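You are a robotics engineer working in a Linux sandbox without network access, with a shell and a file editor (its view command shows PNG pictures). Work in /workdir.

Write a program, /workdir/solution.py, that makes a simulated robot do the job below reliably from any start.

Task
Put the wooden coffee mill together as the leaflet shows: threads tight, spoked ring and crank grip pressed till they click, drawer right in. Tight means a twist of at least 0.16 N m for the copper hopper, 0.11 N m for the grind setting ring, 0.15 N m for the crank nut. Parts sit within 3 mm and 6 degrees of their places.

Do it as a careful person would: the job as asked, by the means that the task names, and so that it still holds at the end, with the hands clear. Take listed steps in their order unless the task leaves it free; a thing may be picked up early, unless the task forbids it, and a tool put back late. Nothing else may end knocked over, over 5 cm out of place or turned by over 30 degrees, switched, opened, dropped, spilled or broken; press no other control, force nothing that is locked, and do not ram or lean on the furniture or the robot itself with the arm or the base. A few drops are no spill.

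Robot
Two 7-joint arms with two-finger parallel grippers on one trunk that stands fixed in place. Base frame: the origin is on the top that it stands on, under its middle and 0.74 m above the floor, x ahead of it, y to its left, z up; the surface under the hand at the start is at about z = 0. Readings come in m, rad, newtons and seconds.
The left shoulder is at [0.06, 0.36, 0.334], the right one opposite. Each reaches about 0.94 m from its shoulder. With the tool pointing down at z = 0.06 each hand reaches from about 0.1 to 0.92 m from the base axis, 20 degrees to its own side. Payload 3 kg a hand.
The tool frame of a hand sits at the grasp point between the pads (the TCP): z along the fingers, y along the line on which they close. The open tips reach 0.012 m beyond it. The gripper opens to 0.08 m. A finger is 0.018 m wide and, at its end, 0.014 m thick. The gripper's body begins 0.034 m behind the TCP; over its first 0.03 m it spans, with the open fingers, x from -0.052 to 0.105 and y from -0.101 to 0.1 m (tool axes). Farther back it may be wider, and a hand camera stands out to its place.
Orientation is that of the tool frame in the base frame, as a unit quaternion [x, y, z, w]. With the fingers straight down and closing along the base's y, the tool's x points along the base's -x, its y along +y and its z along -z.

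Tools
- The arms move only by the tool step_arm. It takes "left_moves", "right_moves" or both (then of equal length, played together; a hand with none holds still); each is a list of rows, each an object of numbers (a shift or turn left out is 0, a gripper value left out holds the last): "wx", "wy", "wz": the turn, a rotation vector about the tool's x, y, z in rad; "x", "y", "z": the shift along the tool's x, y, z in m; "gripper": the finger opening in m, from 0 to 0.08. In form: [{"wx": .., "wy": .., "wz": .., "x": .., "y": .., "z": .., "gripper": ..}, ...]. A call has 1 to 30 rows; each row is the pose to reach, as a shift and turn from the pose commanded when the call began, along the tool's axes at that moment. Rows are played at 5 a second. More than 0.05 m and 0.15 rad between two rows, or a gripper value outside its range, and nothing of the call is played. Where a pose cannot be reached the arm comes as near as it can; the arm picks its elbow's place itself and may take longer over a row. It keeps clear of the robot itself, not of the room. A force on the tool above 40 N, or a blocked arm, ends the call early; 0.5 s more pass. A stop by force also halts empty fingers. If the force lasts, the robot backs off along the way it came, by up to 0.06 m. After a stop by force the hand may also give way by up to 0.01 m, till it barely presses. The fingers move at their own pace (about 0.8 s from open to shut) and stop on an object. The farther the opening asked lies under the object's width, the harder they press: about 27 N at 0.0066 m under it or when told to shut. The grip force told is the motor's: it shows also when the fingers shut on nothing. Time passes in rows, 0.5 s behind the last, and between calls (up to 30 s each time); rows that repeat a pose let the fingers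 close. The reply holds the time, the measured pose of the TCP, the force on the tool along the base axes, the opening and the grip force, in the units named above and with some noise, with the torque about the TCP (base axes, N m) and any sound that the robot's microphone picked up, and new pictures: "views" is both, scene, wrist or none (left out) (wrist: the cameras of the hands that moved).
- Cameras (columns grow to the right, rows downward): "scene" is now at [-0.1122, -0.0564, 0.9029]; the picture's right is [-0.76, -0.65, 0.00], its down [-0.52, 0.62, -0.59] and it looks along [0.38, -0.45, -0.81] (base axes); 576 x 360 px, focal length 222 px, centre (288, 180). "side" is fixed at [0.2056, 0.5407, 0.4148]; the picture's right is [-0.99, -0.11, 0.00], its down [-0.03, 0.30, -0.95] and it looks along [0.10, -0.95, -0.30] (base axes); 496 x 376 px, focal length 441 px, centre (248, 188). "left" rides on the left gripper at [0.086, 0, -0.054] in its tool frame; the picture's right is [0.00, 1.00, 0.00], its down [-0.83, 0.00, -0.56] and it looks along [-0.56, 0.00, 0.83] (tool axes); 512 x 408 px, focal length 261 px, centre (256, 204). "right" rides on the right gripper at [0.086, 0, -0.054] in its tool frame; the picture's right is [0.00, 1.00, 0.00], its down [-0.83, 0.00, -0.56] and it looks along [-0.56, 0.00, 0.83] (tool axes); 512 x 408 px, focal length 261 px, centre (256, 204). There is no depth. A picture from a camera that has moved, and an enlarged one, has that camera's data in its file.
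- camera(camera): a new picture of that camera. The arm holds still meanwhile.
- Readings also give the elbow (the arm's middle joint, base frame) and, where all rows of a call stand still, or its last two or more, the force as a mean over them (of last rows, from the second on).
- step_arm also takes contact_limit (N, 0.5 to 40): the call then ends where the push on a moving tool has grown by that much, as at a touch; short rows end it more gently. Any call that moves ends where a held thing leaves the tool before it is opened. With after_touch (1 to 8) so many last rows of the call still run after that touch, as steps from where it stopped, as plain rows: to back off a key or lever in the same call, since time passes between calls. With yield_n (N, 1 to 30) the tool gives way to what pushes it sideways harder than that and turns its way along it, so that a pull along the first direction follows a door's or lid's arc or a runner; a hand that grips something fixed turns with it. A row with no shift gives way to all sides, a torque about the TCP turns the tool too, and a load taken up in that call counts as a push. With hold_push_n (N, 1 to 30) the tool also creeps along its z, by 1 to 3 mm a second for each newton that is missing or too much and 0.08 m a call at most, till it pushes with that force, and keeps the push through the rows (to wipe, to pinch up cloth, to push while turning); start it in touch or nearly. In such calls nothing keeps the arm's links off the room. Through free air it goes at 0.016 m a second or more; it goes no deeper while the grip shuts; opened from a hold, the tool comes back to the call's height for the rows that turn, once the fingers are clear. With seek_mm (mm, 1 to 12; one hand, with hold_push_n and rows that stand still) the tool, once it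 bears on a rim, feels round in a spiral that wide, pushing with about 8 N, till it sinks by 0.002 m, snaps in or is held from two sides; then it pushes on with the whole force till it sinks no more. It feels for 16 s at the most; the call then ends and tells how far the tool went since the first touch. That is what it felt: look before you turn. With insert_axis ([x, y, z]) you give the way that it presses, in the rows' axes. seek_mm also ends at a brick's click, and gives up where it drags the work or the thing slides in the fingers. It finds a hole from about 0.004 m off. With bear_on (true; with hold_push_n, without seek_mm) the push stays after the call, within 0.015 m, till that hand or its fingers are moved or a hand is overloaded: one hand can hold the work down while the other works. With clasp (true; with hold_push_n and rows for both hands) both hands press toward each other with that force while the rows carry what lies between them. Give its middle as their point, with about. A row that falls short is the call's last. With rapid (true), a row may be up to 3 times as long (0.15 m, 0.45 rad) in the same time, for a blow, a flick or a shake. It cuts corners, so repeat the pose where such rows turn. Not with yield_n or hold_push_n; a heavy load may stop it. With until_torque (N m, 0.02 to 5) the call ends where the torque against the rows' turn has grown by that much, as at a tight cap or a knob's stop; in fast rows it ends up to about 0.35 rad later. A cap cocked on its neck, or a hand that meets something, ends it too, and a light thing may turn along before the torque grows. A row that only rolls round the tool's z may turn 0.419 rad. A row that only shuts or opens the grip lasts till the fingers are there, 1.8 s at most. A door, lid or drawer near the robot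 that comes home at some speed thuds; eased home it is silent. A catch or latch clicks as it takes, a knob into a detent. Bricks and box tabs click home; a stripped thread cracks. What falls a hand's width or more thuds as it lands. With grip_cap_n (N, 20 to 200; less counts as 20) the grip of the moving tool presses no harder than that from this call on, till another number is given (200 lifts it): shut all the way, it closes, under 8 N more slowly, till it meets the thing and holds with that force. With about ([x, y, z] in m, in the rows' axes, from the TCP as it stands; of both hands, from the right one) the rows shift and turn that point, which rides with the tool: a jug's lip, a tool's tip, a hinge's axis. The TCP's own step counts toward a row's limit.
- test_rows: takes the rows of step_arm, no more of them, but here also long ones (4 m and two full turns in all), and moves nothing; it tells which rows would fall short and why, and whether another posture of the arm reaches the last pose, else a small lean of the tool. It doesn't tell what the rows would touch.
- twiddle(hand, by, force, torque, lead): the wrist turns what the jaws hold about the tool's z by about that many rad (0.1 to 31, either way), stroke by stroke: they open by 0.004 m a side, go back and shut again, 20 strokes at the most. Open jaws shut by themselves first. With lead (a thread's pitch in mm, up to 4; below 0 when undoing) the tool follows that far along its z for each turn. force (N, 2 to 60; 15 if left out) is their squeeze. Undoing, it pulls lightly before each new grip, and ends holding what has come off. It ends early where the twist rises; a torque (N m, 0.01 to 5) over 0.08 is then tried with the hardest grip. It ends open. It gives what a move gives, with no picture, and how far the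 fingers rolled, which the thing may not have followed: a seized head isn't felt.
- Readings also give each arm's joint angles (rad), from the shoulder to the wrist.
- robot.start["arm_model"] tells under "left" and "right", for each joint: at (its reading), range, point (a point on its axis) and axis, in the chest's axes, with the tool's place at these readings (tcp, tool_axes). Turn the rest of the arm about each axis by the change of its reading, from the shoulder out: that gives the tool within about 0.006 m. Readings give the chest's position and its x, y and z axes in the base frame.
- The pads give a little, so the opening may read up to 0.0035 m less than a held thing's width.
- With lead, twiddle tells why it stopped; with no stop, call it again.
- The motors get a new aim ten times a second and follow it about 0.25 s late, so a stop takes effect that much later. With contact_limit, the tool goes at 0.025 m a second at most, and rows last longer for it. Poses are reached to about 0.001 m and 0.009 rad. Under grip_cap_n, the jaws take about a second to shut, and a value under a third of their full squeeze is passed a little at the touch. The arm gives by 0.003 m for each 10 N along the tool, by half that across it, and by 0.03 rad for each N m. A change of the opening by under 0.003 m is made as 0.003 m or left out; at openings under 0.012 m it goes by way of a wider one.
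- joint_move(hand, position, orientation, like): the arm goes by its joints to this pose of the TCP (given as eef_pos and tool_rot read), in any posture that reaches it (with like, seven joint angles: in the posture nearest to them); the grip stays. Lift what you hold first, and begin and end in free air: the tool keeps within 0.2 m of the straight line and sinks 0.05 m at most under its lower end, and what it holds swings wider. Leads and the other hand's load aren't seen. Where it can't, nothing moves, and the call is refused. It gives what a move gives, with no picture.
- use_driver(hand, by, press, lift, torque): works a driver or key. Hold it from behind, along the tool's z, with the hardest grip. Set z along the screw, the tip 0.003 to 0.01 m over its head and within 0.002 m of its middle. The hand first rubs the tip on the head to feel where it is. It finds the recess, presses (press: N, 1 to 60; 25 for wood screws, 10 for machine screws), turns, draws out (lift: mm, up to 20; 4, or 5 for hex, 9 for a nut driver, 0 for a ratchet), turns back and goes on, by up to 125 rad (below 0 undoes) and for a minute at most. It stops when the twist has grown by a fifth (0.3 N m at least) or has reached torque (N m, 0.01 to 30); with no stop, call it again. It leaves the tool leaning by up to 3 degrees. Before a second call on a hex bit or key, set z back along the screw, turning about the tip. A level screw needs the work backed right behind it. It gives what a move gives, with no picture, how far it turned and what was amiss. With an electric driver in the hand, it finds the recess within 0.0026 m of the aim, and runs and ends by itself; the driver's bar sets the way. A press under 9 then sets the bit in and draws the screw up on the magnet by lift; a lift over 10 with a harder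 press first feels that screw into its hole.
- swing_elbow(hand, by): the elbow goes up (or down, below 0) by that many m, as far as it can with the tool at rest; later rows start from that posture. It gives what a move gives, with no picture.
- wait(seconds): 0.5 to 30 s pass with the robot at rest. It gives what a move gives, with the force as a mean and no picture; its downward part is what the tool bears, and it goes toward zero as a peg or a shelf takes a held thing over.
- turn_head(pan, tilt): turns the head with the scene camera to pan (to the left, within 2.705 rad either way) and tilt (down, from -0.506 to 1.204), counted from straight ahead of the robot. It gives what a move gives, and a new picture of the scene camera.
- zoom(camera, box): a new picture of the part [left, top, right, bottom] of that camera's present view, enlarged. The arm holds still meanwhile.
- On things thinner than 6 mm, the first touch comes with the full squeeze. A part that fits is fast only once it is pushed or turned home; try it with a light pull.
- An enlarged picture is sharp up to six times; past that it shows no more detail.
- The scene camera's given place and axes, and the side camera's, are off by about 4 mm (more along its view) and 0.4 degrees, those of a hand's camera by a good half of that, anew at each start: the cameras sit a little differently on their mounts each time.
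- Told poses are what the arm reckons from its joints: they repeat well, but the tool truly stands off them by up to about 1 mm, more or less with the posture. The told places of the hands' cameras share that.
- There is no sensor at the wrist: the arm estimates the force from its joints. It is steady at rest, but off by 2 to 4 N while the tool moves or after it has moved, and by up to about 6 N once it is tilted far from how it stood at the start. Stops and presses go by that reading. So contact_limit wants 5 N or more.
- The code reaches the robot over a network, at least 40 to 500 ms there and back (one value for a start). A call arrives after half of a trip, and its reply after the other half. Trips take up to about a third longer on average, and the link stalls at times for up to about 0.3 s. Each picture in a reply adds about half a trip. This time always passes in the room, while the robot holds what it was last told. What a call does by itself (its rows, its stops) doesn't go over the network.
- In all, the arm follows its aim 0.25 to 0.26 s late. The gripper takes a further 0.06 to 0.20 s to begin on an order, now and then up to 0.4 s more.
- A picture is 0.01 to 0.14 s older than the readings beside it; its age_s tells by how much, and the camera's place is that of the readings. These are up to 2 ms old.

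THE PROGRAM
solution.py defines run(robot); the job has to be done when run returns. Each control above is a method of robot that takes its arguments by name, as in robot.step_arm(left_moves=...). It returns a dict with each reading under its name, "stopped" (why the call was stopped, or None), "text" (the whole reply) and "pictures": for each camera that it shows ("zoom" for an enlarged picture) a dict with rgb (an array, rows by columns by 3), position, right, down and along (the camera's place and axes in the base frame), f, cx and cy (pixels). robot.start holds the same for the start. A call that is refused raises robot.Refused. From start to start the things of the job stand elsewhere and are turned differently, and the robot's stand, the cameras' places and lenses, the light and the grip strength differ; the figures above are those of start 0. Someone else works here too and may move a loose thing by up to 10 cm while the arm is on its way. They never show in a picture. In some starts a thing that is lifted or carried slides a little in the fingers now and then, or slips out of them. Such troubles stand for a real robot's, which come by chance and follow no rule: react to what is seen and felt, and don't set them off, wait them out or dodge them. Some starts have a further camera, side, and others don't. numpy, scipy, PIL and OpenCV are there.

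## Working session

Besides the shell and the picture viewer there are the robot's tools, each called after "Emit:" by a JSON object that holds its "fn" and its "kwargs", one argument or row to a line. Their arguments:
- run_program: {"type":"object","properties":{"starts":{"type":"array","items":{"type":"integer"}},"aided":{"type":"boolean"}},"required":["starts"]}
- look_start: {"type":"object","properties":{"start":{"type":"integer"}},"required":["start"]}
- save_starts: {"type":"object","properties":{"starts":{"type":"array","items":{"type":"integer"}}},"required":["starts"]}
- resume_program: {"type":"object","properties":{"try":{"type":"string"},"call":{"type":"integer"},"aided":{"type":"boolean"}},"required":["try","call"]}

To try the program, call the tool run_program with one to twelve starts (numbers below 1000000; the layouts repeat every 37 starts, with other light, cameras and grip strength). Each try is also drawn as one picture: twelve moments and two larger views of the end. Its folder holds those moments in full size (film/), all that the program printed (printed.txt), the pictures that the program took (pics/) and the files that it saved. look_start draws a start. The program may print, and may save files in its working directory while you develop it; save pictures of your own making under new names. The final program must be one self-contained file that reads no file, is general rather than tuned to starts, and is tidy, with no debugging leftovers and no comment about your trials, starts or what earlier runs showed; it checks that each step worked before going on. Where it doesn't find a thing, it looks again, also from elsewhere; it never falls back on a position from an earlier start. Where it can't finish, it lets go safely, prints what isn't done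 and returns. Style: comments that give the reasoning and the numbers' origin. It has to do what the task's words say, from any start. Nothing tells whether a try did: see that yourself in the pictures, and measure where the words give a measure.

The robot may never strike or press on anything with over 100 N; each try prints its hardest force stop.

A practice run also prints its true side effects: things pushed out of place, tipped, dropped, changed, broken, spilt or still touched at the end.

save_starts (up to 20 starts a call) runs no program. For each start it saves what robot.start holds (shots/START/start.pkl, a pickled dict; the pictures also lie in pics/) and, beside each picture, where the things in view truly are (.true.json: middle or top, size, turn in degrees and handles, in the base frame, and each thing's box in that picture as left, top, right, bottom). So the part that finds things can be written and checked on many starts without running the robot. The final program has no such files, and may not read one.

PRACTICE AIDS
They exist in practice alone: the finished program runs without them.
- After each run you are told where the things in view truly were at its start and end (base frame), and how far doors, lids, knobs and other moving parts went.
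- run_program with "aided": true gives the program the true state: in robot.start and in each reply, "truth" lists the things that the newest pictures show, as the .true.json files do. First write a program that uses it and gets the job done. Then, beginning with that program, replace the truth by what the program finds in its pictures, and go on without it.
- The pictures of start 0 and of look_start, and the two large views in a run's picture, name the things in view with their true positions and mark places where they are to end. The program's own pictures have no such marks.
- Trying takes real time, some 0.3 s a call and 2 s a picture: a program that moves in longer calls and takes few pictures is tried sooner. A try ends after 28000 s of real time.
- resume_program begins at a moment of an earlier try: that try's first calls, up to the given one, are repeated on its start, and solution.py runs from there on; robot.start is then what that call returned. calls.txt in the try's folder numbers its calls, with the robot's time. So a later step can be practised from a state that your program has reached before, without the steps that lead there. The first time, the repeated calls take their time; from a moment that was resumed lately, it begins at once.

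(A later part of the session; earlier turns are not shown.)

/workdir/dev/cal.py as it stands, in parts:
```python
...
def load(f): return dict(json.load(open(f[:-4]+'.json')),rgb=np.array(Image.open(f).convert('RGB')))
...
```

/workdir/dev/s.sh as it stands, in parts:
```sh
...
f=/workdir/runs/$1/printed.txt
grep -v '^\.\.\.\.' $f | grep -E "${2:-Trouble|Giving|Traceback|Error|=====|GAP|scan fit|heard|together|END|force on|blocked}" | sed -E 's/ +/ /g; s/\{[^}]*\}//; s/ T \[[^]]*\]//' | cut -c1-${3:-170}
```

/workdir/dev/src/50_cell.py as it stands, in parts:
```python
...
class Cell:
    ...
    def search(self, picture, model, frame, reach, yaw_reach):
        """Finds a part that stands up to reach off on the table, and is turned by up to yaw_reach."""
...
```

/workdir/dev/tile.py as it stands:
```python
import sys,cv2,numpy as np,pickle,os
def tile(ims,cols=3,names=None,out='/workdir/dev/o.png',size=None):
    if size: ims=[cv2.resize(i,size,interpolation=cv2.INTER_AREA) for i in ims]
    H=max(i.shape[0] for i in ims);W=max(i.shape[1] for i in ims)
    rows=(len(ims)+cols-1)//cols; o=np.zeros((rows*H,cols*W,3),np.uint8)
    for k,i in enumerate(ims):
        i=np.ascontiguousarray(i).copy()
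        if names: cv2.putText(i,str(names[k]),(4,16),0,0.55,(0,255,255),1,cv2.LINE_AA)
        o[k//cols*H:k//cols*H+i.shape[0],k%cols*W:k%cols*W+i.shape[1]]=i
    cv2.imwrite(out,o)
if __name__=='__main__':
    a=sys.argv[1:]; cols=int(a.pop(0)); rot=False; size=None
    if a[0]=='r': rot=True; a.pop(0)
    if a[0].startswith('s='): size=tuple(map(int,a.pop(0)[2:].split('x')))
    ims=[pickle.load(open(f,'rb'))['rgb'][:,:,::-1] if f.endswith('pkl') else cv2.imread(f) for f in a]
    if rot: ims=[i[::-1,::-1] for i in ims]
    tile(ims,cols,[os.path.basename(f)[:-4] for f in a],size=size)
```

```bash
cd /workdir; for s in 8 22; do echo "== $s"; grep -E "mill at|in hand|guide" runs/037_start$s/printed.txt | sed -E 's/ +/ /g; s/ tilt [0-9.]+//' | head -62 | cut -c1-130; done
```

```text
== 8
[23] fit004 mill at [ 418.99 -117.69 -1.34] yaw 94.2 share 0.91 ERR [-0. -0.7] along -0.0 side r
[39] fit007 mill at [ 419.19 -117.65 -1.26] yaw 94.2 share 0.88 ERR [ 0.2 -0.6] along 0.1 side r
[48] fit009 in hand moved [-0.09 -0.09 -0.17] [ 0.17 -1.07 0.06] [0.88, 0.86, 0.86, 0.86]
[59] fit011 mill at [ 419.85 -116.76 -0.65] yaw -85.7 share 0.92 ERR [0.9 0.2] along 0.9 side l
[70] fit013 in hand moved [-0.35 0.16 -0.14] [-0.1 -0.47 0. ] [0.73, 0.81, 0.78, 0.76]
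[78] fit014 mill at [ 419.52 -116.87 -0.41] yaw -85.7 share 0.86 ERR [0.5 0.1] along 0.5 side l
[93] fit015 mill at [ 420.35 -117.56 -1.3 ] yaw -85.9 share 0.90 ERR [ 0.3 -0.6] along 0.3 side r
[108] fit018 in hand moved [0.02 0.06 0.01] [-0.05 0.27 -0. ] [0.94, 0.94, 0.82, 0.77]
[109] fit019 mill at [ 422.7 -119.57 -0.38] yaw -85.7 share 0.88 ERR [ 2.7 -2.6] along 2.7 side l
[117] fit020 in hand moved [-0.02 0. 0.01] [ 0.02 -0.04 -0. ] [0.93, 0.93, 0.81, 0.8]
[118] fit021 mill at [ 422.58 -119.4 -0.44] yaw -85.7 share 0.87 ERR [ 2.6 -2.4] along 2.6 side l
[129] fit022 in hand moved [-0.24 0.01 0.02] [-0.02 -0.75 0. ] [0.94, 0.94, 0.94, 0.8]
[130] fit023 mill at [ 422.86 -119.71 -0.44] yaw -85.7 share 0.88 ERR [ 2.9 -2.7] along 2.9 side l
[147] fit024 in hand moved [-0.45 0.05 0.03] [-0.2 -1.42 -0. ] [0.93, 0.93, 0.93, 0.79]
[148] fit025 mill at [ 422.81 -119.61 -0.46] yaw -85.7 share 0.88 ERR [ 2.8 -2.6] along 2.8 side l
[165] fit026 in hand moved [-0.17 -0. -0.01] [-0. -0.7 0. ] [0.94, 0.94, 0.94, 0.83]
[166] fit027 mill at [ 423.02 -119.3 -0.57] yaw -85.7 share 0.88 ERR [ 3. -2.3] along 2.5 side l
[177] fit028 in hand moved [ 0.04 0.01 -0.06] [-0.09 -0.02 -0.01] [0.94, 0.94, 0.84, 0.82]
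[178] fit029 mill at [ 422.92 -119.52 -0.49] yaw -85.7 share 0.87 ERR [ 2.9 -2.5] along 2.7 side l
[210] fit032 in hand moved [0.12 0.06 0.38] [-0.01 0.31 -0. ] [0.94, 0.94, 0.94, 0.8]
[211] fit033 mill at [ 419.11 -120.25 -0.3 ] yaw -85.6 share 0.88 ERR [-0.9 -3.2] along -1.7 side l
[219] fit034 in hand moved [-0.07 0.02 0.04] [-0.12 -0. 0. ] [0.94, 0.94, 0.84, 0.82]
[220] fit035 mill at [ 419.04 -120.25 -0.37] yaw -85.5 share 0.89 ERR [-1. -3.2] along -1.7 side l
[231] fit036 in hand moved [ 0.05 0.01 -0.01] [ 0.03 0.17 -0. ] [0.95, 0.95, 0.82, 0.83]
[232] fit037 mill at [ 418.94 -120.18 -0.33] yaw -85.6 share 0.91 ERR [-1.1 -3.2] along -1.5 side l
[249] fit038 in hand moved [-0. 0.01 -0.02] [-0.05 0.05 0. ] [0.94, 0.94, 0.82, 0.82]
[250] fit039 mill at [ 418.76 -120.15 -0.27] yaw -85.5 share 0.92 ERR [-1.2 -3.2] along -1.4 side l
[267] fit040 in hand moved [ 0.06 0.01 -0.02] [-0.02 0.25 0. ] [0.94, 0.94, 0.85, 0.82]
[268] fit041 mill at [ 419.08 -120.13 -0.23] yaw -85.5 share 0.90 ERR [-0.9 -3.1] along -1.6 side l
[279] fit042 in hand moved [ 0.09 0.01 -0.04] [-0.03 0.25 0. ] [0.94, 0.93, 0.83, 0.81]
[280] fit043 mill at [ 419.08 -120.23 -0.24] yaw -85.6 share 0.86 ERR [-0.9 -3.2] along -1.7 side l
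[314] fit044 mill at [ 420.76 -118.47 -0.4 ] yaw -85.8 share 0.92 ERR [ 0.8 -1.5] along 1.0 side s
[338] fit049 in hand moved [-0.12 -0.12 -0.01] [0.51 0.24 0. ] [0.95, 0.95, 0.94, 0.78]
[339] fit050 mill at [ 422.33 -117.62 -0.12] yaw -85.7 share 0.84 ERR [ 2.3 -0.6] along 2.4 side l
[357] fit052 in hand moved [-1.06 0.24 -0.06] [-0.12 -0.65 0. ] [0.81, 0.77, 0.75, 0.75]
[358] fit053 mill at [ 419.97 -117.73 -1.21] yaw -85.9 share 0.82 ERR [-0. -0.7] along 0.7 side r
[373] fit055 in hand moved [-0.9 -0.27 0.43] [ 0.3 -0.07 0.27] [0.8, 0.83, 0.86, 0.85]
[374] fit056 mill at [ 421.18 -117.61 -1.15] yaw -86.0 share 0.88 ERR [ 1.2 -0.6] along 0.7 side r
[382] fit057 in hand moved [-0.38 0.12 0.41] [-0.24 0.42 -0.23] [0.88, 0.87, 0.88, 0.82]
[383] fit058 mill at [ 421.31 -117.53 -1.11] yaw -86.0 share 0.89 ERR [ 1.3 -0.5] along 0.5 side r
[440] fit059 mill at [ 420.78 -117.24 -1.12] yaw -90.7 share 0.88 ERR [-0.2 -0.2] along -0.2 side r
[454] fit062 in hand moved [ 0.23 -0.01 0.78] [0.07 0.01 0.05] [0.9, 0.92, 0.93, 0.84]
[455] fit063 mill at [ 419.83 -120.58 -0.89] yaw -90.7 share 0.87 ERR [-1.2 -3.6] along 1.5 side l
[463] fit064 in hand moved [ 0. -0.02 0.32] [0.05 0.51 0.04] [0.93, 0.94, 0.91, 0.81]
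[464] fit065 mill at [ 419.75 -120.63 -0.83] yaw -90.8 share 0.84 ERR [-1.3 -3.6] along 1.5 side l
[475] fit066 in hand moved [-0.01 0.01 0.21] [-0.03 0.49 -0.02] [0.92, 0.93, 0.86, 0.92]
[476] fit067 mill at [ 419.9 -120.36 -0.81] yaw -90.8 share 0.85 ERR [-1.1 -3.4] along 3.0 side l
[493] fit068 in hand moved [0. 0.05 0.11] [-0.1 0.32 -0.07] [0.93, 0.93, 0.9, 0.86]
[494] fit069 mill at [ 419.96 -120.56 -0.87] yaw -90.7 share 0.86 ERR [-1. -3.6] along -3.1 side l
[511] fit070 in hand moved [0.07 0.03 0.08] [-0.12 0.42 -0.09] [0.93, 0.93, 0.88, 0.81]
[512] fit071 mill at [ 419.86 -120.5 -0.85] yaw -90.9 share 0.85 ERR [-1.1 -3.5] along -0.4 side l
[523] fit072 in hand moved [0.05 0.06 0.07] [-0.07 0.28 -0.04] [0.92, 0.91, 0.88, 0.93]
[524] fit073 mill at [ 419.92 -120.48 -0.8 ] yaw -90.8 share 0.85 ERR [-1.1 -3.5] along -2.2 side l
[560] fit076 in hand moved [-0.31 -0.07 -0.36] [0.15 0.9 0.1 ] [0.86, 0.83, 0.85, 0.79]
[561] fit077 mill at [ 420.32 -117.11 -0.98] yaw -90.8 share 0.84 ERR [-0.7 -0.1] along 0.6 side r
[582] fit079 in hand moved [-0.48 -0.22 -0.97] [0.43 0.32 0.16] [0.78, 0.96, 0.95, 0.96]
[583] fit080 mill at [ 420.11 -117.06 -0.83] yaw -90.8 share 0.86 ERR [-0.9 -0.1] along -0.9 side r
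[584] guide [ 0.52 -0.01 0. ]
[604] fit083 in hand moved [0.65 0.04 0.63] [-0.16 0.95 0. ] [0.79, 0.87, 0.87, 0.77]
[605] fit084 mill at [ 422.2 -120.75 -0.37] yaw -90.6 share 0.86 ERR [ 1.2 -3.8] along 0.8 side l
[606] guide [-0.4 -0.09 0. ]
[614] fit086 in hand moved [-0.13 -0.09 0.1 ] [ 0.18 -0.96 -0. ] [0.88, 0.88, 0.87, 0.78]
== 22
[22] fit004 mill at [ 433.76 -108.69 -1.21] yaw 3.5 share 0.93 ERR [ 0.8 -0.7] along 0.8 side r
[29] fit006 mill at [ 433.93 -108.69 -1.09] yaw 3.5 share 0.90 ERR [ 0.9 -0.7] along 0.9 side r
[35] fit007 mill at [ 434.54 -110.49 -0.82] yaw 3.9 share 0.88 ERR [ 1.5 -2.5] along 2.6 side l
[70] fit010 mill at [ 432.81 -108.36 -0.63] yaw -176.1 share 0.93 ERR [-0.2 -0.4] along -0.1 side s
[77] fit013 mill at [ 434.6 -110.45 -0.72] yaw -176.1 share 0.88 ERR [ 1.6 -2.4] along 2.5 side l
[88] fit015 in hand moved [-0.93 0.05 1.02] [-0.29 -0.28 -0.16] [0.75, 0.84, 0.74, 0.78]
[103] fit016 mill at [ 432.82 -110.4 -0.95] yaw -177.3 share 0.87 ERR [-1.2 0.6] along -0.7 side r
[115] fit017 mill at [ 434.85 -113.84 -0.74] yaw -177.1 share 0.86 ERR [ 0.8 -2.8] along 2.9 side l
[126] fit020 in hand moved [0.11 0.07 0.47] [ 0.01 0.06 -0. ] [0.93, 0.93, 0.93, 0.93]
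[127] fit021 mill at [ 433.24 -111.51 -0.49] yaw -177.1 share 0.86 ERR [-0.8 -0.5] along -0.9 side l
[146] fit023 in hand moved [-0.3 0.04 0.24] [0.01 0.01 0. ] [0.79, 0.86, 0.69, 0.69]
[147] fit024 mill at [ 432.63 -110.74 -0.83] yaw -177.3 share 0.86 ERR [-1.4 0.3] along 1.2 side r
[163] fit026 in hand moved [-1.53 -0.16 0.22] [ 0.05 -1.09 0.02] [0.92, 0.92, 0.92, 0.83]
[164] fit027 mill at [ 433.75 -111.31 -0.41] yaw -177.3 share 0.83 ERR [-0.3 -0.3] along 0.4 side r
[214] fit028 mill at [ 433.33 -111.64 -0.82] yaw 179.4 share 0.87 ERR [ 0.3 -0.6] along 0.3 side r
[225] fit031 in hand moved [-0.25 0.01 -0.3 ] [-0.02 1.09 -0.01] [0.88, 0.8, 0.87, 0.8]
[226] fit032 mill at [ 432.92 -111.53 -0.57] yaw 179.6 share 0.85 ERR [-0.1 -0.5] along 0.1 side r
[248] fit034 in hand moved [-0.04 0.21 -0.02] [-0.57 0.18 -0. ] [0.95, 0.94, 0.94, 0.94]
[249] fit035 mill at [ 432.38 -113.87 -0.57] yaw 179.7 share 0.86 ERR [-0.6 -2.9] along 0.6 side l
[250] guide [-0.22 0.28 0. ]
[258] fit037 in hand moved [-0.07 0.01 0.05] [-0.06 0.01 -0. ] [0.93, 0.92, 0.92, 0.93]
[259] fit038 mill at [ 432.35 -114.16 -0.76] yaw 179.7 share 0.86 ERR [-0.6 -3.2] along 0.6 side l
[260] guide [-0.12 0.28 0. ]
[271] fit040 in hand moved [-0.05 -0.01 0.04] [ 0.03 0.02 -0. ] [0.94, 0.94, 0.94, 0.93]
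[272] fit041 mill at [ 432.26 -114.1 -0.69] yaw 179.7 share 0.85 ERR [-0.7 -3.1] along 0.7 side l
[273] guide [-0.15 0.23 0. ]
[290] fit043 in hand moved [-0.03 -0.01 0.03] [ 0.04 0.03 -0. ] [0.94, 0.94, 0.94, 0.94]
[291] fit044 mill at [ 432.45 -113.97 -0.59] yaw 179.7 share 0.86 ERR [-0.5 -3. ] along 0.5 side l
[292] guide [-0.1 0.21 0. ]
[309] fit046 in hand moved [-0.02 -0.01 0.02] [ 0.04 0.02 -0. ] [0.95, 0.94, 0.94, 0.94]
[310] fit047 mill at [ 432.38 -114.2 -0.5 ] yaw 179.7 share 0.86 ERR [-0.6 -3.2] along 0.6 side l
[311] guide [-0.19 0.08 0. ]
[322] fit049 in hand moved [-0.02 -0.01 0.01] [ 0.05 0.01 -0. ] [0.94, 0.93, 0.94, 0.93]
[323] fit050 mill at [ 432.43 -114.18 -0.68] yaw 179.7 share 0.86 ERR [-0.6 -3.2] along 0.5 side l
[324] guide [-0.19 0.1 0. ]
[348] fit053 in hand moved [-0.06 -0.01 0.31] [ 0. 0.09 -0. ] [0.87, 0.86, 0.87, 0.87]
[349] fit054 mill at [ 432.42 -114.12 -0.48] yaw 179.7 share 0.88 ERR [-0.6 -3.1] along 0.6 side l
[350] guide [-0.32 0.07 0. ]
[358] fit056 in hand moved [-0.11 -0. 0.06] [-0. 0.02 0. ] [0.86, 0.86, 0.86, 0.86]
[359] fit057 mill at [ 432.63 -114.41 -0.6 ] yaw 179.7 share 0.87 ERR [-0.4 -3.4] along 0.4 side l
[360] guide [-0.37 0.02 0. ]
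[371] fit059 in hand moved [-0.05 -0. 0.04] [-0.01 0.02 0. ] [0.86, 0.86, 0.86, 0.86]
[372] fit060 mill at [ 432.18 -114.11 -0.77] yaw 179.7 share 0.88 ERR [-0.8 -3.1] along 0.8 side l
[373] guide [-0.09 0.04 0. ]
[390] fit062 in hand moved [-0. 0.01 0. ] [ 0.05 0.16 -0. ] [0.87, 0.87, 0.87, 0.87]
[391] fit063 mill at [ 432.22 -114.06 -0.72] yaw 179.7 share 0.88 ERR [-0.8 -3.1] along 0.8 side l
[392] guide [-0.09 0.05 0. ]
[412] fit065 mill at [ 434.48 -112.12 -0.61] yaw 179.6 share 0.90 ERR [ 1.5 -0.1] along 1.5 side l
[425] fit068 in hand moved [-0.05 -0.02 0.32] [0.04 0.14 0.01] [0.84, 0.88, 0.87, 0.87]
[426] fit069 mill at [ 432.73 -111.27 -0.92] yaw 179.4 share 0.86 ERR [-0.3 0.7] along -0.7 side r
[427] guide [0.26 0.66 0. ]
[436] fit071 mill at [ 433.61 -111.93 -0.62] yaw 179.3 share 0.85 ERR [0.6 0.1] along 0.6 side r
[451] fit074 in hand moved [ 0.44 0.04 -0.04] [0.09 0.13 0.66] [0.72, 0.61, 0.59, 0.46]
[452] fit075 mill at [ 434.52 -114.38 -0.89] yaw 179.6 share 0.86 ERR [ 1.5 -2.4] along 2.3 side l
[453] guide [0.08 0.08 0. ]
[461] fit077 in hand moved [ 0.09 -0.01 0. ] [-0.09 0.04 -0.12] [0.74, 0.73, 0.63, 0.61]
[462] fit078 mill at [ 434.31 -114.24 -0.7 ] yaw 179.7 share 0.89 ERR [ 1.3 -2.2] along 2.2 side l
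[463] guide [ 0.03 -0.25 0. ]
[474] fit080 in hand moved [ 0.06 0.02 -0.04] [-0.06 0.04 -0.09] [0.73, 0.74, 0.63, 0.48]
[475] fit081 mill at [ 434.4 -114.33 -0.76] yaw 179.7 share 0.87 ERR [ 1.4 -2.3] along 2.3 side l
[476] guide [ 0.07 -0.01 0. ]
[493] fit083 in hand moved [-0.01 -0.03 0.02] [ 0.09 0.05 -0.13] [0.79, 0.8, 0.66, 0.49]
```

```bash
cd /workdir/runs/037_start22; ls | head -20; ls pics | head; sed -n '243,262p' calls.txt | cut -c1-260; grep -E "^\[(25[0-9]|33[0-4])\] step" printed.txt | sed -E 's/ +/ /g' | cut -c1-150
```

```text
calls.txt
film
film.png
fit001.pkl
fit001_c4.jpg
fit002.pkl
fit002_c4.jpg
fit003.pkl
fit003_c13.jpg
fit004.pkl
fit004_c22.jpg
fit005.pkl
fit005_c27.jpg
fit006.pkl
fit006_c29.jpg
fit007.pkl
fit007_c35.jpg
fit008.pkl
fit008_c42.jpg
fit009.pkl
000_left.json
000_left.png
000_right.json
000_right.png
000_scene.json
000_scene.png
000_side.json
000_side.png
006_scene.json
006_scene.png
243 534.0 s step_arm
244 535.9 s step_arm
245 537.4 s joint_move
246 542.8 s joint_move
247 543.8 s joint_move
248 543.9 s zoom
249 544.7 s zoom
250 549.6 s zoom
251 550.7 s step_arm
252 554.5 s step_arm
253 556.4 s step_arm
254 557.3 s step_arm
255 560.1 s step_arm
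256 562.2 s step_arm
257 563.5 s step_arm
258 563.6 s zoom
259 564.3 s zoom
260 569.2 s zoom
261 570.3 s step_arm
262 574.1 s step_arm
[252] step_arm l {'contact_limit': 7.0} [ 432.4 -114.4 200. ] F [1.4, -1.1, 0.4] T [0.34, -0.05, 0.05] w 18.0 | stopped in row 15 (left hand): touch
[253] step_arm l {'contact_limit': 7.0} [ 432.3 -114.4 199.9] F [2.5, -1.1, 0.9] T [0.3, 0.05, -0.02] w 18.0 | stopped in row 7 (left hand): touch
[255] step_arm l {'contact_limit': 7.0} [ 431.7 -113.5 199.8] F [1.9, 0.3, 1.0] T [0.13, -0.04, -0.13] w 18.0 | stopped in row 11 (left hand): touch
[256] step_arm l {'contact_limit': 7.0} [ 431.6 -113.8 199.8] F [0.7, -0.6, 0.2] T [0.22, -0.07, -0.06] w 18.0 | stopped in row 7 (left hand): touch
[330] step_arm l {'contact_limit': 7.0} [ 431.8 -115.1 200.1] F [0.7, 0.0, -0.4] T [0.18, 0.13, 0.09] w 18.0 | stopped in row 6 (left hand): touch
```

```bash
cd /workdir; cat dev/lib.py | head -30; cat > dev/t6.py <<'E'
import pickle,re,numpy as np,sys
np.set_printoptions(precision=1,suppress=True,linewidth=170)
for s in sys.argv[1:]:
    d=f'runs/{s}/'; last=None
    for l in open(d+'printed.txt'):
        m=re.search(r'(fit\d+) mill at .*ERR \[\s*(\S+)\s+(\S+)\s*\] along \S+ side l',l)
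        if not m: continue
        p=pickle.load(open(d+m[1]+'.pkl','rb')); T=p['tool']
        if last is not None and np.abs(T-last).max()<0.01: continue
        last=T
        print(s[-7:],m[1],'err',m[2],m[3],'pos',T[:3,3]*1e3,'xaxis yaw %.0f'%np.degrees(np.arctan2(T[1,0],T[0,0])),'z',T[:3,2])
E
python3 dev/t6.py 037_start8 037_start22 037_start24 037_start13
```

```text
import os
os.environ['OMP_NUM_THREADS']='1'
import pickle,glob,sys,json,time
sys.path.insert(0,'/workdir/dev')
from tile import tile
for f in sorted(glob.glob('/workdir/dev/src/*.py')): exec(compile(open(f).read(),f,'exec'))
np.set_printoptions(precision=3,suppress=True,linewidth=170)
def campose(p):
    R=np.c_[p['right'],p['down'],p['along']];u,_,v=np.linalg.svd(R);return pose(p['position'],u@v)
def draw(P,items,scale=1,rot=True):
    im=cv2.resize(P.rgb[:,:,::-1],None,fx=scale,fy=scale,interpolation=cv2.INTER_CUBIC)
    for model,frame in items:
        own,n=P.outline(model,frame);uv=P.project(carry(frame,own))
        for u in uv: cv2.circle(im,(int((u[0]*scale-.5)*16),int((u[1]*scale-.5)*16)),13,(255,255,0),-1,cv2.LINE_AA,4)
    return im[::-1,::-1] if rot else im
MODELS=dict(mill=MILL,drawer=DRAWER,burr=BURR,shaft=SHAFT,holder=HOLDER,hopper=HOPPER,spoked=SPOKED,bush=BUSH,setting=SETTING,spacer=SPACER,crank=CRANK,nut=NUT,grip=GRIP)
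_start8 fit011 err 0.9 0.2 pos [ 387.  -117.3  166.7] xaxis yaw -176 z [ 0. -0. -1.]
_start8 fit019 err 2.7 -2.6 pos [ 422.5 -118.9  112.7] xaxis yaw 94 z [-0. -0. -1.]
_start8 fit025 err 2.8 -2.6 pos [ 424.1 -121.2  114.1] xaxis yaw 94 z [-0.  0. -1.]
_start8 fit027 err 3. -2.3 pos [ 425.7 -120.9  113.7] xaxis yaw 94 z [-0.  0. -1.]
_start8 fit029 err 2.9 -2.5 pos [ 425.9 -120.5  113.6] xaxis yaw 94 z [-0.  0. -1.]
_start8 fit033 err -0.9 -3.2 pos [ 422.4 -123.4  114.6] xaxis yaw -46 z [-0. -0. -1.]
_start8 fit043 err -0.9 -3.2 pos [ 418.2 -123.2  114.4] xaxis yaw -46 z [-0.  0. -1.]
_start8 fit050 err 2.3 -0.6 pos [ 421.9 -118.5  114.8] xaxis yaw 155 z [ 0. -0. -1.]
_start8 fit063 err -1.2 -3.6 pos [ 418.2 -120.   220. ] xaxis yaw -31 z [ 0.5 -0.3 -0.8]
_start8 fit069 err -1. -3.6 pos [ 417.4 -122.6  221.1] xaxis yaw -31 z [ 0.5 -0.3 -0.8]
_start8 fit084 err 1.2 -3.8 pos [ 421.  -119.9  214.8] xaxis yaw 30 z [ 0. -0. -1.]
_start8 fit087 err 1.5 -4. pos [ 422.9 -124.9  215.5] xaxis yaw 30 z [-0. -0. -1.]
_start8 fit090 err 1.2 -3.9 pos [ 422.9 -124.8  215.7] xaxis yaw 30 z [ 0. -0. -1.]
_start8 fit104 err -0.4 -4. pos [ 422.3 -124.7  215.4] xaxis yaw -11 z [ 0.  0. -1.]
_start8 fit126 err 1.3 -4.2 pos [ 422.7 -120.1  215.3] xaxis yaw 29 z [ 0. -0. -1.]
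_start8 fit132 err 1.3 -4.4 pos [ 423.4 -126.4  216. ] xaxis yaw 29 z [-0. -0. -1.]
_start8 fit146 err -0.1 -4.2 pos [ 422.1 -125.   215.4] xaxis yaw -11 z [ 0.  0. -1.]
_start8 fit149 err -0.2 -3.8 pos [ 419.1 -124.5  215.8] xaxis yaw -11 z [ 0. -0. -1.]
_start8 fit152 err -0.1 -4.2 pos [ 420.3 -123.9  215.9] xaxis yaw -11 z [ 0. -0. -1.]
_start8 fit168 err 1.1 -4.5 pos [ 422.1 -121.4  215.1] xaxis yaw 29 z [-0. -0. -1.]
_start8 fit188 err -0. -3.7 pos [ 422.2 -126.   216.1] xaxis yaw -10 z [-0. -0. -1.]
_start8 fit194 err -0.3 -3.5 pos [ 419.8 -125.1  217.3] xaxis yaw -10 z [ 0.1 -0.  -1. ]
_start8 fit210 err 1.5 -3.9 pos [ 422.9 -122.8  215.3] xaxis yaw 29 z [-0.  0. -1.]
_start8 fit213 err 1.8 -4.2 pos [ 422.5 -126.   220.4] xaxis yaw 29 z [ 0.  0. -1.]
_start8 fit216 err 1.6 -4.1 pos [ 423.1 -126.8  223.2] xaxis yaw 29 z [ 0.1  0.  -1. ]
start22 fit007 err 1.5 -2.5 pos [433.9 -76.8 157.8] xaxis yaw 94 z [-0. -0. -1.]
start22 fit013 err 1.6 -2.4 pos [433.  -76.2 168.5] xaxis yaw 94 z [-0.  0. -1.]
start22 fit017 err 0.8 -2.8 pos [434.3 -78.1 167.3] xaxis yaw 93 z [-0. -0. -1.]
start22 fit021 err -0.8 -0.5 pos [ 434.2 -114.5  114.5] xaxis yaw -137 z [-0.  0. -1.]
start22 fit035 err -0.6 -2.9 pos [ 433.2 -113.8  223.6] xaxis yaw -0 z [-0. -0. -1.]
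start22 fit038 err -0.6 -3.2 pos [ 431.8 -115.3  223.3] xaxis yaw -0 z [ 0.  0. -1.]
start22 fit065 err 1.5 -0.1 pos [ 399.6 -112.8  270.9] xaxis yaw 180 z [ 0.  0. -1.]
start22 fit075 err 1.5 -2.4 pos [ 434.8 -112.8  206.9] xaxis yaw 86 z [ 0. -0. -1.]
start22 fit078 err 1.3 -2.2 pos [ 434.8 -116.1  206.6] xaxis yaw 87 z [ 0. -0. -1.]
start22 fit084 err 1.7 -1.8 pos [ 435.3 -115.6  206.6] xaxis yaw 97 z [ 0. -0. -1.]
start22 fit087 err 1.4 -2.5 pos [ 436.6 -114.6  206.8] xaxis yaw 77 z [-0. -0. -1.]
start22 fit090 err 1.8 -1.8 pos [ 435.2 -115.6  207.1] xaxis yaw 107 z [-0. -0. -1.]
start22 fit097 err 1.8 -2.1 pos [ 434.9 -112.8  207.7] xaxis yaw 92 z [-0. -0. -1.]
start22 fit100 err 1.7 -1.4 pos [ 436.  -114.9  206.7] xaxis yaw 93 z [ 0. -0. -1.]
start22 fit106 err 1.8 -2. pos [ 436.2 -116.3  206.7] xaxis yaw 103 z [-0. -0. -1.]
start22 fit109 err 1.6 -2.6 pos [ 436.2 -115.7  207.1] xaxis yaw 83 z [-0. -0. -1.]
start22 fit112 err 1.9 -1.9 pos [ 435.8 -115.   207.4] xaxis yaw 113 z [ 0. -0. -1.]
start22 fit121 err 1.8 -2.3 pos [ 435.2 -112.8  207.3] xaxis yaw 86 z [-0. -0. -1.]
start22 fit124 err 1.9 -2.3 pos [ 436.2 -114.7  207.2] xaxis yaw 87 z [ 0.  0. -1.]
start22 fit130 err 1.8 -2.1 pos [ 435.6 -116.   206.7] xaxis yaw 97 z [ 0. -0. -1.]
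start22 fit133 err 1.5 -2.7 pos [ 435.7 -115.6  207.1] xaxis yaw 77 z [ 0. -0. -1.]
start22 fit136 err 1.8 -2.1 pos [ 434.8 -116.2  206.9] xaxis yaw 107 z [ 0. -0. -1.]
start22 fit143 err -1.3 -2.6 pos [ 434.7 -114.3  207.3] xaxis yaw -4 z [ 0.  0. -1.]
start22 fit146 err -1.5 -2.7 pos [ 432.9 -117.6  207.7] xaxis yaw -3 z [ 0.  0. -1.]
start22 fit152 err -1.2 -2.8 pos [ 433.8 -115.8  208.4] xaxis yaw 7 z [ 0.  0. -1.]
start22 fit155 err -1.6 -2.5 pos [ 435.1 -119.   209.2] xaxis yaw -13 z [ 0. -0. -1.]
start22 fit158 err -0.7 -3.1 pos [ 434.5 -116.2  208.2] xaxis yaw 17 z [ 0.  0. -1.]
start22 fit167 err 0.6 -2.8 pos [ 434.8 -113.9  207.4] xaxis yaw 83 z [-0.  0. -1.]
start22 fit170 err 0.7 -2.4 pos [ 436.1 -115.8  206.5] xaxis yaw 84 z [-0.  0. -1.]
start22 fit176 err 0.6 -2.6 pos [ 435.3 -116.2  207.1] xaxis yaw 94 z [-0. -0. -1.]
start22 fit179 err 0.6 -2.9 pos [ 435.3 -117.   207.1] xaxis yaw 74 z [-0. -0. -1.]
start22 fit182 err 1. -2.3 pos [ 435.4 -115.3  206.8] xaxis yaw 104 z [-0. -0. -1.]
start22 fit195 err 0.5 -2.9 pos [ 435.2 -113.8  207.4] xaxis yaw 80 z [-0. -0. -1.]
start22 fit204 err 0.8 -2.8 pos [ 435.5 -115.8  207. ] xaxis yaw 91 z [-0. -0. -1.]
start22 fit207 err 0.4 -3.1 pos [ 436.4 -117.1  206.5] xaxis yaw 71 z [-0. -0. -1.]
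start22 fit210 err 1. -2.5 pos [ 435.9 -115.9  206.4] xaxis yaw 100 z [ 0. -0. -1.]
start24 fit007 err 0.7 -0. pos [ 375.6 -132.   158.3] xaxis yaw -179 z [ 0. -0. -1.]
start24 fit016 err 1.2 0.2 pos [ 411.4 -132.3  113.8] xaxis yaw 131 z [ 0. -0. -1.]
start24 fit034 err 1.8 -0.9 pos [ 411.7 -131.   215.8] xaxis yaw 27 z [ 0. -0. -1.]
start24 fit090 err 0.9 -0. pos [ 378.  -131.8  270.5] xaxis yaw 180 z [-0.  0. -1.]
start24 fit100 err 1.6 -1.1 pos [ 411.2 -133.5  209.7] xaxis yaw -12 z [ 0.3 -0.1 -0.9]
start24 fit103 err 1.7 -1.4 pos [ 411.9 -133.9  210.1] xaxis yaw -13 z [ 0.3 -0.1 -1. ]
start24 fit106 err 1.6 -1.1 pos [ 412.7 -135.1  210.7] xaxis yaw -13 z [ 0.3 -0.  -1. ]
start24 fit109 err 1.6 -1.2 pos [ 415.4 -134.1  210.7] xaxis yaw -3 z [ 0.3 -0.  -1. ]
start24 fit112 err 1.7 -1.2 pos [ 413.8 -133.9  210.5] xaxis yaw -23 z [ 0.3 -0.1 -1. ]
start24 fit115 err 1.8 -1.2 pos [ 414.2 -134.   210.6] xaxis yaw 7 z [ 0.3  0.  -1. ]
start24 fit122 err 2. 0. pos [ 413.4 -133.6  209.8] xaxis yaw 77 z [ 0.1  0.3 -0.9]
start24 fit125 err 2.2 -0.1 pos [ 413.5 -133.5  209.7] xaxis yaw 77 z [ 0.1  0.3 -1. ]
start24 fit131 err 2. 0. pos [ 413.7 -133.   209.5] xaxis yaw 88 z [ 0.   0.3 -1. ]
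start24 fit134 err 2.3 -0.2 pos [ 414.5 -134.3  209.4] xaxis yaw 68 z [ 0.1  0.2 -1. ]
start24 fit137 err 2.2 0.1 pos [ 414.  -132.8  209.1] xaxis yaw 98 z [-0.   0.2 -1. ]
start24 fit146 err 1.1 0.4 pos [ 413.1 -131.7  209.9] xaxis yaw 165 z [-0.3  0.1 -0.9]
start24 fit164 err 0.3 0.7 pos [413.5 -12.9 183.8] xaxis yaw 146 z [-0.6 -0.8 -0. ]
start24 fit168 err 1.1 -0.3 pos [ 377.5 -130.7  296. ] xaxis yaw 180 z [-0. -0. -1.]
```

```bash
cd /workdir; cat dev/tile.py; grep -nE "^\[(24[89]|250)\]" runs/037_start22/printed.txt | sed -E 's/ +/ /g' | cut -c1-170; python3 dev/tile.py runs/037_start22/fit034_*.jpg runs/037_start22/fit035_*.jpg runs/037_start22/fit036_*.jpg
```

```text
import sys,cv2,numpy as np,pickle,os
def tile(ims,cols=3,names=None,out='/workdir/dev/o.png',size=None):
    if size: ims=[cv2.resize(i,size,interpolation=cv2.INTER_AREA) for i in ims]
    H=max(i.shape[0] for i in ims);W=max(i.shape[1] for i in ims)
    rows=(len(ims)+cols-1)//cols; o=np.zeros((rows*H,cols*W,3),np.uint8)
    for k,i in enumerate(ims):
        i=np.ascontiguousarray(i).copy()
        if names: cv2.putText(i,str(names[k]),(4,16),0,0.55,(0,255,255),1,cv2.LINE_AA)
        o[k//cols*H:k//cols*H+i.shape[0],k%cols*W:k%cols*W+i.shape[1]]=i
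    cv2.imwrite(out,o)
if __name__=='__main__':
    a=sys.argv[1:]; cols=int(a.pop(0)); rot=False; size=None
    if a[0]=='r': rot=True; a.pop(0)
    if a[0].startswith('s='): size=tuple(map(int,a.pop(0)[2:].split('x')))
    ims=[pickle.load(open(f,'rb'))['rgb'][:,:,::-1] if f.endswith('pkl') else cv2.imread(f) for f in a]
    if rot: ims=[i[::-1,::-1] for i in ims]
    tile(ims,cols,[os.path.basename(f)[:-4] for f in a],size=size)
75:[248] fit034 in hand moved [-0.04 0.21 -0.02] [-0.57 0.18 -0. ] [0.95, 0.94, 0.94, 0.94]
76:[249] fit035 mill at [ 432.38 -113.87 -0.57] yaw 179.7 tilt 0.0 share 0.86 ERR [-0.6 -2.9] along 0.6 side l
77:[250] fit036 burr shaft at [ 432.16 -113.59 57.43] yaw 179.7 tilt 0.0 share 0.83 ERR [-0.8 -2.6] along 0.8 side l
78:[250] guide [-0.22 0.28 0. ]Traceback (most recent call last):
  File "/workdir/dev/tile.py", line 12, in <module>
    a=sys.argv[1:]; cols=int(a.pop(0)); rot=False; size=None
                         ~~~^^^^^^^^^^
ValueError: invalid literal for int() with base 10: 'runs/037_start22/fit034_c248.jpg'
```

```bash
cd /workdir; python3 dev/tile.py 3 runs/037_start22/fit034_*.jpg runs/037_start22/fit035_*.jpg runs/037_start22/fit036_*.jpg runs/037_start22/fit001_*.jpg runs/037_start22/fit037_*.jpg runs/037_start22/fit039_*.jpg
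```

```text
(no output)
```

View /workdir/dev/o.png

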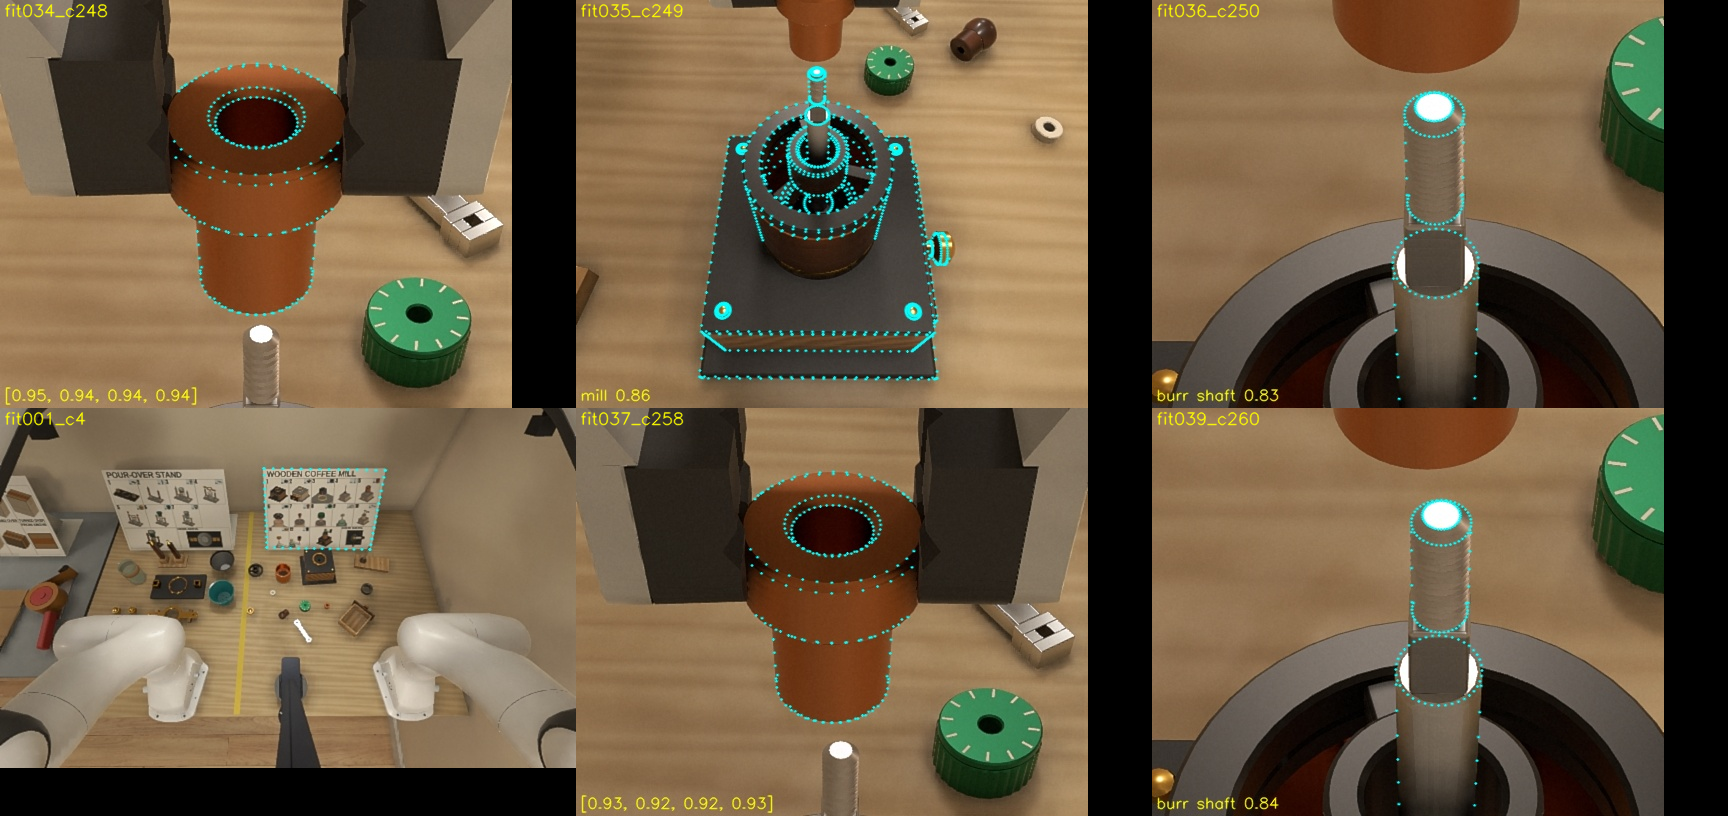

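```bash
cd /workdir; awk '/^\[108\]/,/^\[19[0-9]\]/' runs/037_start8/printed.txt | grep -E "step_arm|mill at|Trouble" | sed -E 's/ +/ /g; s/\{[^}]*\}//; s/stopped in //; s/\(left hand\): touch//; s/step_arm l//' | cut -c1-110 | head -60; grep -E "^\[34[0-2]\]" runs/037_start8/printed.txt | cut -c1-150; sed -n '/^BURR/,/^SHAFT/p;/^MILL/,/^DRAWER/p' dev/src/20_parts.py
```

```text
[109] fit019 mill at [ 422.7 -119.57 -0.38] yaw -85.7 tilt 0.0 share 0.88 ERR [ 2.7 -2.6] along 2.7 side l
[111]   [ 422.7 -119.8 103.1] F [-1.4, 0.2, 2.1] T [0.05, -0.28, 0.08] w 41.2 | row 11 
[112]   [ 422.7 -119.6 103. ] F [-0.9, 0.3, 2.4] T [0.04, -0.23, 0.07] w 41.2 | row 5 
[114]   [ 422.9 -119.6 103.1] F [1.3, -0.3, 0.6] T [-0.02, -0.04, 0.15] w 41.2 | row 9 
[115]   [ 422.9 -119.7 103.1] F [1.0, 0.0, 1.6] T [0.01, 0.0, 0.18] w 41.2 | row 5 
[118] fit021 mill at [ 422.58 -119.4 -0.44] yaw -85.7 tilt 0.0 share 0.87 ERR [ 2.6 -2.4] along 2.6 side l
[120]   [ 422.7 -119.4 102.9] F [1.3, -2.9, 0.6] T [0.2, -0.12, 0.1] w 41.2 | row 13 
[121]   [ 422.4 -119.1 102.7] F [0.0, -0.9, 0.8] T [0.21, -0.06, 0.1] w 41.2 | row 7 
[123]   [ 422.5 -120.5 102.9] F [0.2, 0.0, 0.8] T [0.02, -0.06, 0.08] w 41.2 | row 7 
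[124]   [ 422.5 -120.5 102.9] F [0.0, 0.0, 0.0] T [0.03, -0.13, 0.06] w 41.2 | row 6 
[126]   [ 421.9 -118.1 101.8] F [-0.4, -0.5, -0.2] T [0.07, -0.14, 0.06] w 41.2 | row 7 
[127]   [ 421.8 -118. 101.7] F [-0.5, -0.1, 0.0] T [0.05, -0.11, 0.05] w 41.2 | row 5 
[130] fit023 mill at [ 422.86 -119.71 -0.44] yaw -85.7 tilt 0.0 share 0.88 ERR [ 2.9 -2.7] along 2.9 side l
[132]   [ 423.6 -120.2 103.1] F [-2.2, -0.6, 1.6] T [0.09, -0.37, 0.07] w 41.2 | row 12 
[133]   [ 423.5 -120.3 103.1] F [-2.7, -0.4, 2.3] T [0.09, -0.38, 0.06] w 41.2 | row 6 
[135]   [ 423.5 -119.5 102.9] F [-0.6, 0.5, 0.1] T [0.02, -0.13, 0.08] w 41.2 | row 8 
[136]   [ 423.6 -119. 102.9] F [-0.5, 0.5, 1.2] T [0.06, -0.14, 0.06] w 41.2 | row 5 
[138]   [ 421.8 -119.5 102.5] F [-2.7, 0.4, 0.1] T [0.0, -0.27, 0.02] w 41.2 | row 7 
[139]   [ 421.7 -119.3 102.1] F [-2.2, -0.4, -0.3] T [0.07, -0.22, 0.0] w 41.2 | row 6 
[141]   [ 422.8 -121.5 102.7] F [-2.3, -0.7, 1.1] T [0.09, -0.23, -0.03] w 41.2 | row 7 
[142]   [ 422.8 -121.5 102.7] F [-2.1, -0.7, 0.4] T [0.09, -0.22, -0.03] w 41.2 | row 6 
[144]   [ 423.5 -118.3 102.8] F [-0.9, -1.6, 1.5] T [0.16, -0.2, 0.07] w 41.2 | row 7 
[145]   [ 423. -118.5 102.6] F [-2.3, -0.2, 0.6] T [0.09, -0.22, 0.07] w 41.2 | row 7 
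[148] fit025 mill at [ 422.81 -119.61 -0.46] yaw -85.7 tilt 0.0 share 0.88 ERR [ 2.8 -2.6] along 2.8 side l
[150]   [ 422.3 -119. 102.5] F [-1.8, 1.4, 0.3] T [0.09, -0.21, 0.04] w 41.2 | row 11 
[151]   [ 422.1 -119.2 102.5] F [-1.9, 1.2, 0.7] T [0.07, -0.21, 0.02] w 41.2 | row 5 
[153]   [ 424.6 -121.1 103. ] F [-1.1, -1.5, 0.1] T [0.21, -0.29, -0.01] w 41.2 | row 10 
[154]   [ 423.9 -120.7 102.9] F [-0.6, -1.6, 0.4] T [0.25, -0.16, -0.01] w 41.2 | row 4 
[156]   [ 421.9 -118.9 102.1] F [0.8, 0.9, 0.7] T [-0.09, -0.02, 0.03] w 41.2 | row 6 
[157]   [ 421.7 -118.7 101.8] F [0.7, 0.7, 1.0] T [-0.02, 0.02, 0.03] w 41.2 | row 5 
[159]   [ 422.7 -121. 102.9] F [-0.4, 0.1, 1.4] T [0.02, -0.05, 0.01] w 41.2 | row 7 
[160]   [ 422.6 -121.1 102.8] F [0.1, 0.2, 1.1] T [0.01, 0.0, 0.02] w 41.2 | row 6 
[162]   [ 422.5 -119.2 102.3] F [-1.1, -1.0, 0.8] T [0.16, -0.12, 0.02] w 41.2 | row 5 
[163]   [ 422.4 -119. 102.2] F [-1.2, -0.6, 1.1] T [0.15, -0.12, 0.01] w 41.2 | row 4 
[166] fit027 mill at [ 423.02 -119.3 -0.57] yaw -85.7 tilt 0.0 share 0.88 ERR [ 3. -2.3] along 2.5 side l
[168]   [ 423.5 -119.6 103.1] F [-0.1, -0.6, 1.5] T [0.01, -0.12, 0.05] w 41.2 | row 12 
[169]   [ 423.6 -119.8 103.1] F [-0.1, -1.4, 1.3] T [0.05, -0.14, 0.03] w 41.2 | row 6 
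[171]   [ 423.6 -121.5 102.9] F [0.6, -0.3, 0.1] T [-0.1, -0.05, 0.03] w 41.2 | row 8 
[172]   [ 422.4 -121.2 103.1] F [0.2, -0.7, 0.1] T [0.0, -0.03, 0.04] w 41.2 | row 4 
[174]   [ 421.4 -117.8 101.3] F [-0.6, -0.8, 0.8] T [0.12, 0.15, 0.03] w 41.2 | row 10 
[175]   [ 421.4 -117.7 101.3] F [0.0, -0.9, 1.0] T [0.09, 0.21, 0.03] w 41.2 | row 6 
[178] fit029 mill at [ 422.92 -119.52 -0.49] yaw -85.7 tilt 0.0 share 0.87 ERR [ 2.9 -2.5] along 2.7 side l
[180]   [ 424.2 -119.4 103.2] F [-1.6, -1.2, 0.7] T [0.12, -0.15, 0.17] w 41.2 | row 13 
[181]   [ 423.6 -119.1 102.9] F [-2.0, -0.3, 0.9] T [0.06, -0.16, 0.15] w 41.2 | row 6 
[183]   [ 424.5 -120.1 103.1] F [-1.2, -2.0, 0.5] T [0.21, -0.06, 0.17] w 41.2 | row 9 
[184]   [ 424.6 -120.1 103.1] F [-1.3, -1.9, 0.8] T [0.2, -0.08, 0.18] w 41.2 | row 7 
[186]   [ 421.3 -119.3 102.1] F [-0.1, 0.0, -0.5] T [0.01, -0.01, 0.12] w 41.2 | row 8 
[187]   [ 421.2 -119. 101.8] F [0.0, -1.9, -2.2] T [0.13, -0.05, 0.12] w 41.2 | row 6 
Trouble: the ring burr does not go down to its place. Trying again.
[211] fit033 mill at [ 419.11 -120.25 -0.3 ] yaw -85.6 tilt 0.0 share 0.88 ERR [-0.9 -3.2] along -1.7 side l
[213]   [ 419.7 -121. 103.4] F [-0.6, 0.2, 2.5] T [-0.07, -0.16, -0.04] w 41.2 | row 11 
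[214]   [ 419.7 -121. 103.4] F [-0.4, -0.1, 2.2] T [-0.03, -0.11, -0.04] w 41.2 | row 7 
[216]   [ 419. -120.3 103.1] F [0.1, 0.3, 1.6] T [-0.06, -0.07, -0.03] w 41.2 | row 8 
[217]   [ 419. -120.3 103.1] F [-0.3, 0.2, 2.0] T [-0.06, -0.1, -0.03] w 41.2 | row 5 
[220] fit035 mill at [ 419.04 -120.25 -0.37] yaw -85.5 tilt 0.0 share 0.89 ERR [-1. -3.2] along -1.7 side l
[222]   [ 419.3 -120.6 103.7] F [0.4, -1.1, 0.3] T [0.12, -0.12, -0.03] w 41.2 | row 11 
[223]   [ 419.4 -120.5 103.6] F [0.8, -2.4, 0.2] T [0.17, -0.11, -0.02] w 41.2 | row 6 
[225]   [ 418.7 -119.2 103.3] F [1.2, 0.3, 0.8] T [0.06, -0.06, -0.02] w 41.2 | row 7 
[226]   [ 418.8 -119.4 103.3] F [1.6, -0.8, 1.2] T [0.17, 0.02, -0.03] w 41.2 | row 6 
[228]   [ 419.6 -121.4 103.5] F [1.1, -0.4, 1.6] T [0.16, -0.07, -0.01] w 41.2 | row 7 
[341] step_arm l {'contact_limit': 7.0} [ 422.2 -117.4   93.4] F [0.7, -0.3, 1.2] T [0.08, 0.07, -0.06] w 41.2 | stopped in row 23 (left hand): touch
[342] step_arm l {'contact_limit': 7.0} [ 422.2 -117.7   93.4] F [0.5, -1.3, 1.5] T [0.15, 0.06, -0.08] w 41.2 | stopped in row 4 (left hand): touch
[342]   landed ring burr [-0.11 -0.4  69.92]
MILL = Model("mill body", [
    Brick((-64.8, 64.8), (-64.8, 64.8), (0, 9.7)), Brick((-52, 52), (-52, 52), (63.5, 70)),
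    Brick((-52, -38.2), (-52, 52), (10, 63.5)), Brick((38.2, 52), (-52, 52), (10, 63.5)),
    Brick((-38.2, 38.2), (-52, 52), (48, 63.5)), Brick((-38.2, 38.2), (40, 52), (10, 48)),
    Lathe([(21.4, 70), (25.6, 70)] + lid(21.4, 25.6, 80, 1)),
    Lathe([(0, 70), (4.5, 70), (0, 70.05)])]
    + [Lathe([(0, 70), (3.3, 70), (2.3, 71.4), (0, 72)], pose((x, y, 0)))
       for x, y in itertools.product((-0.0433, 0.0433), repeat=2)],
    [box((-65, 65), (-65, 65), (0, 10)), box((-52, 52), (-52, 52), (0, 70)), drum(25.6, (0, 80))], False)
DRAWER = Model("drawer", [
BURR = Model("ring burr", [Lathe(tube(15, 21, 0, 20, 1))])
SHAFT = Model("burr shaft", [
```

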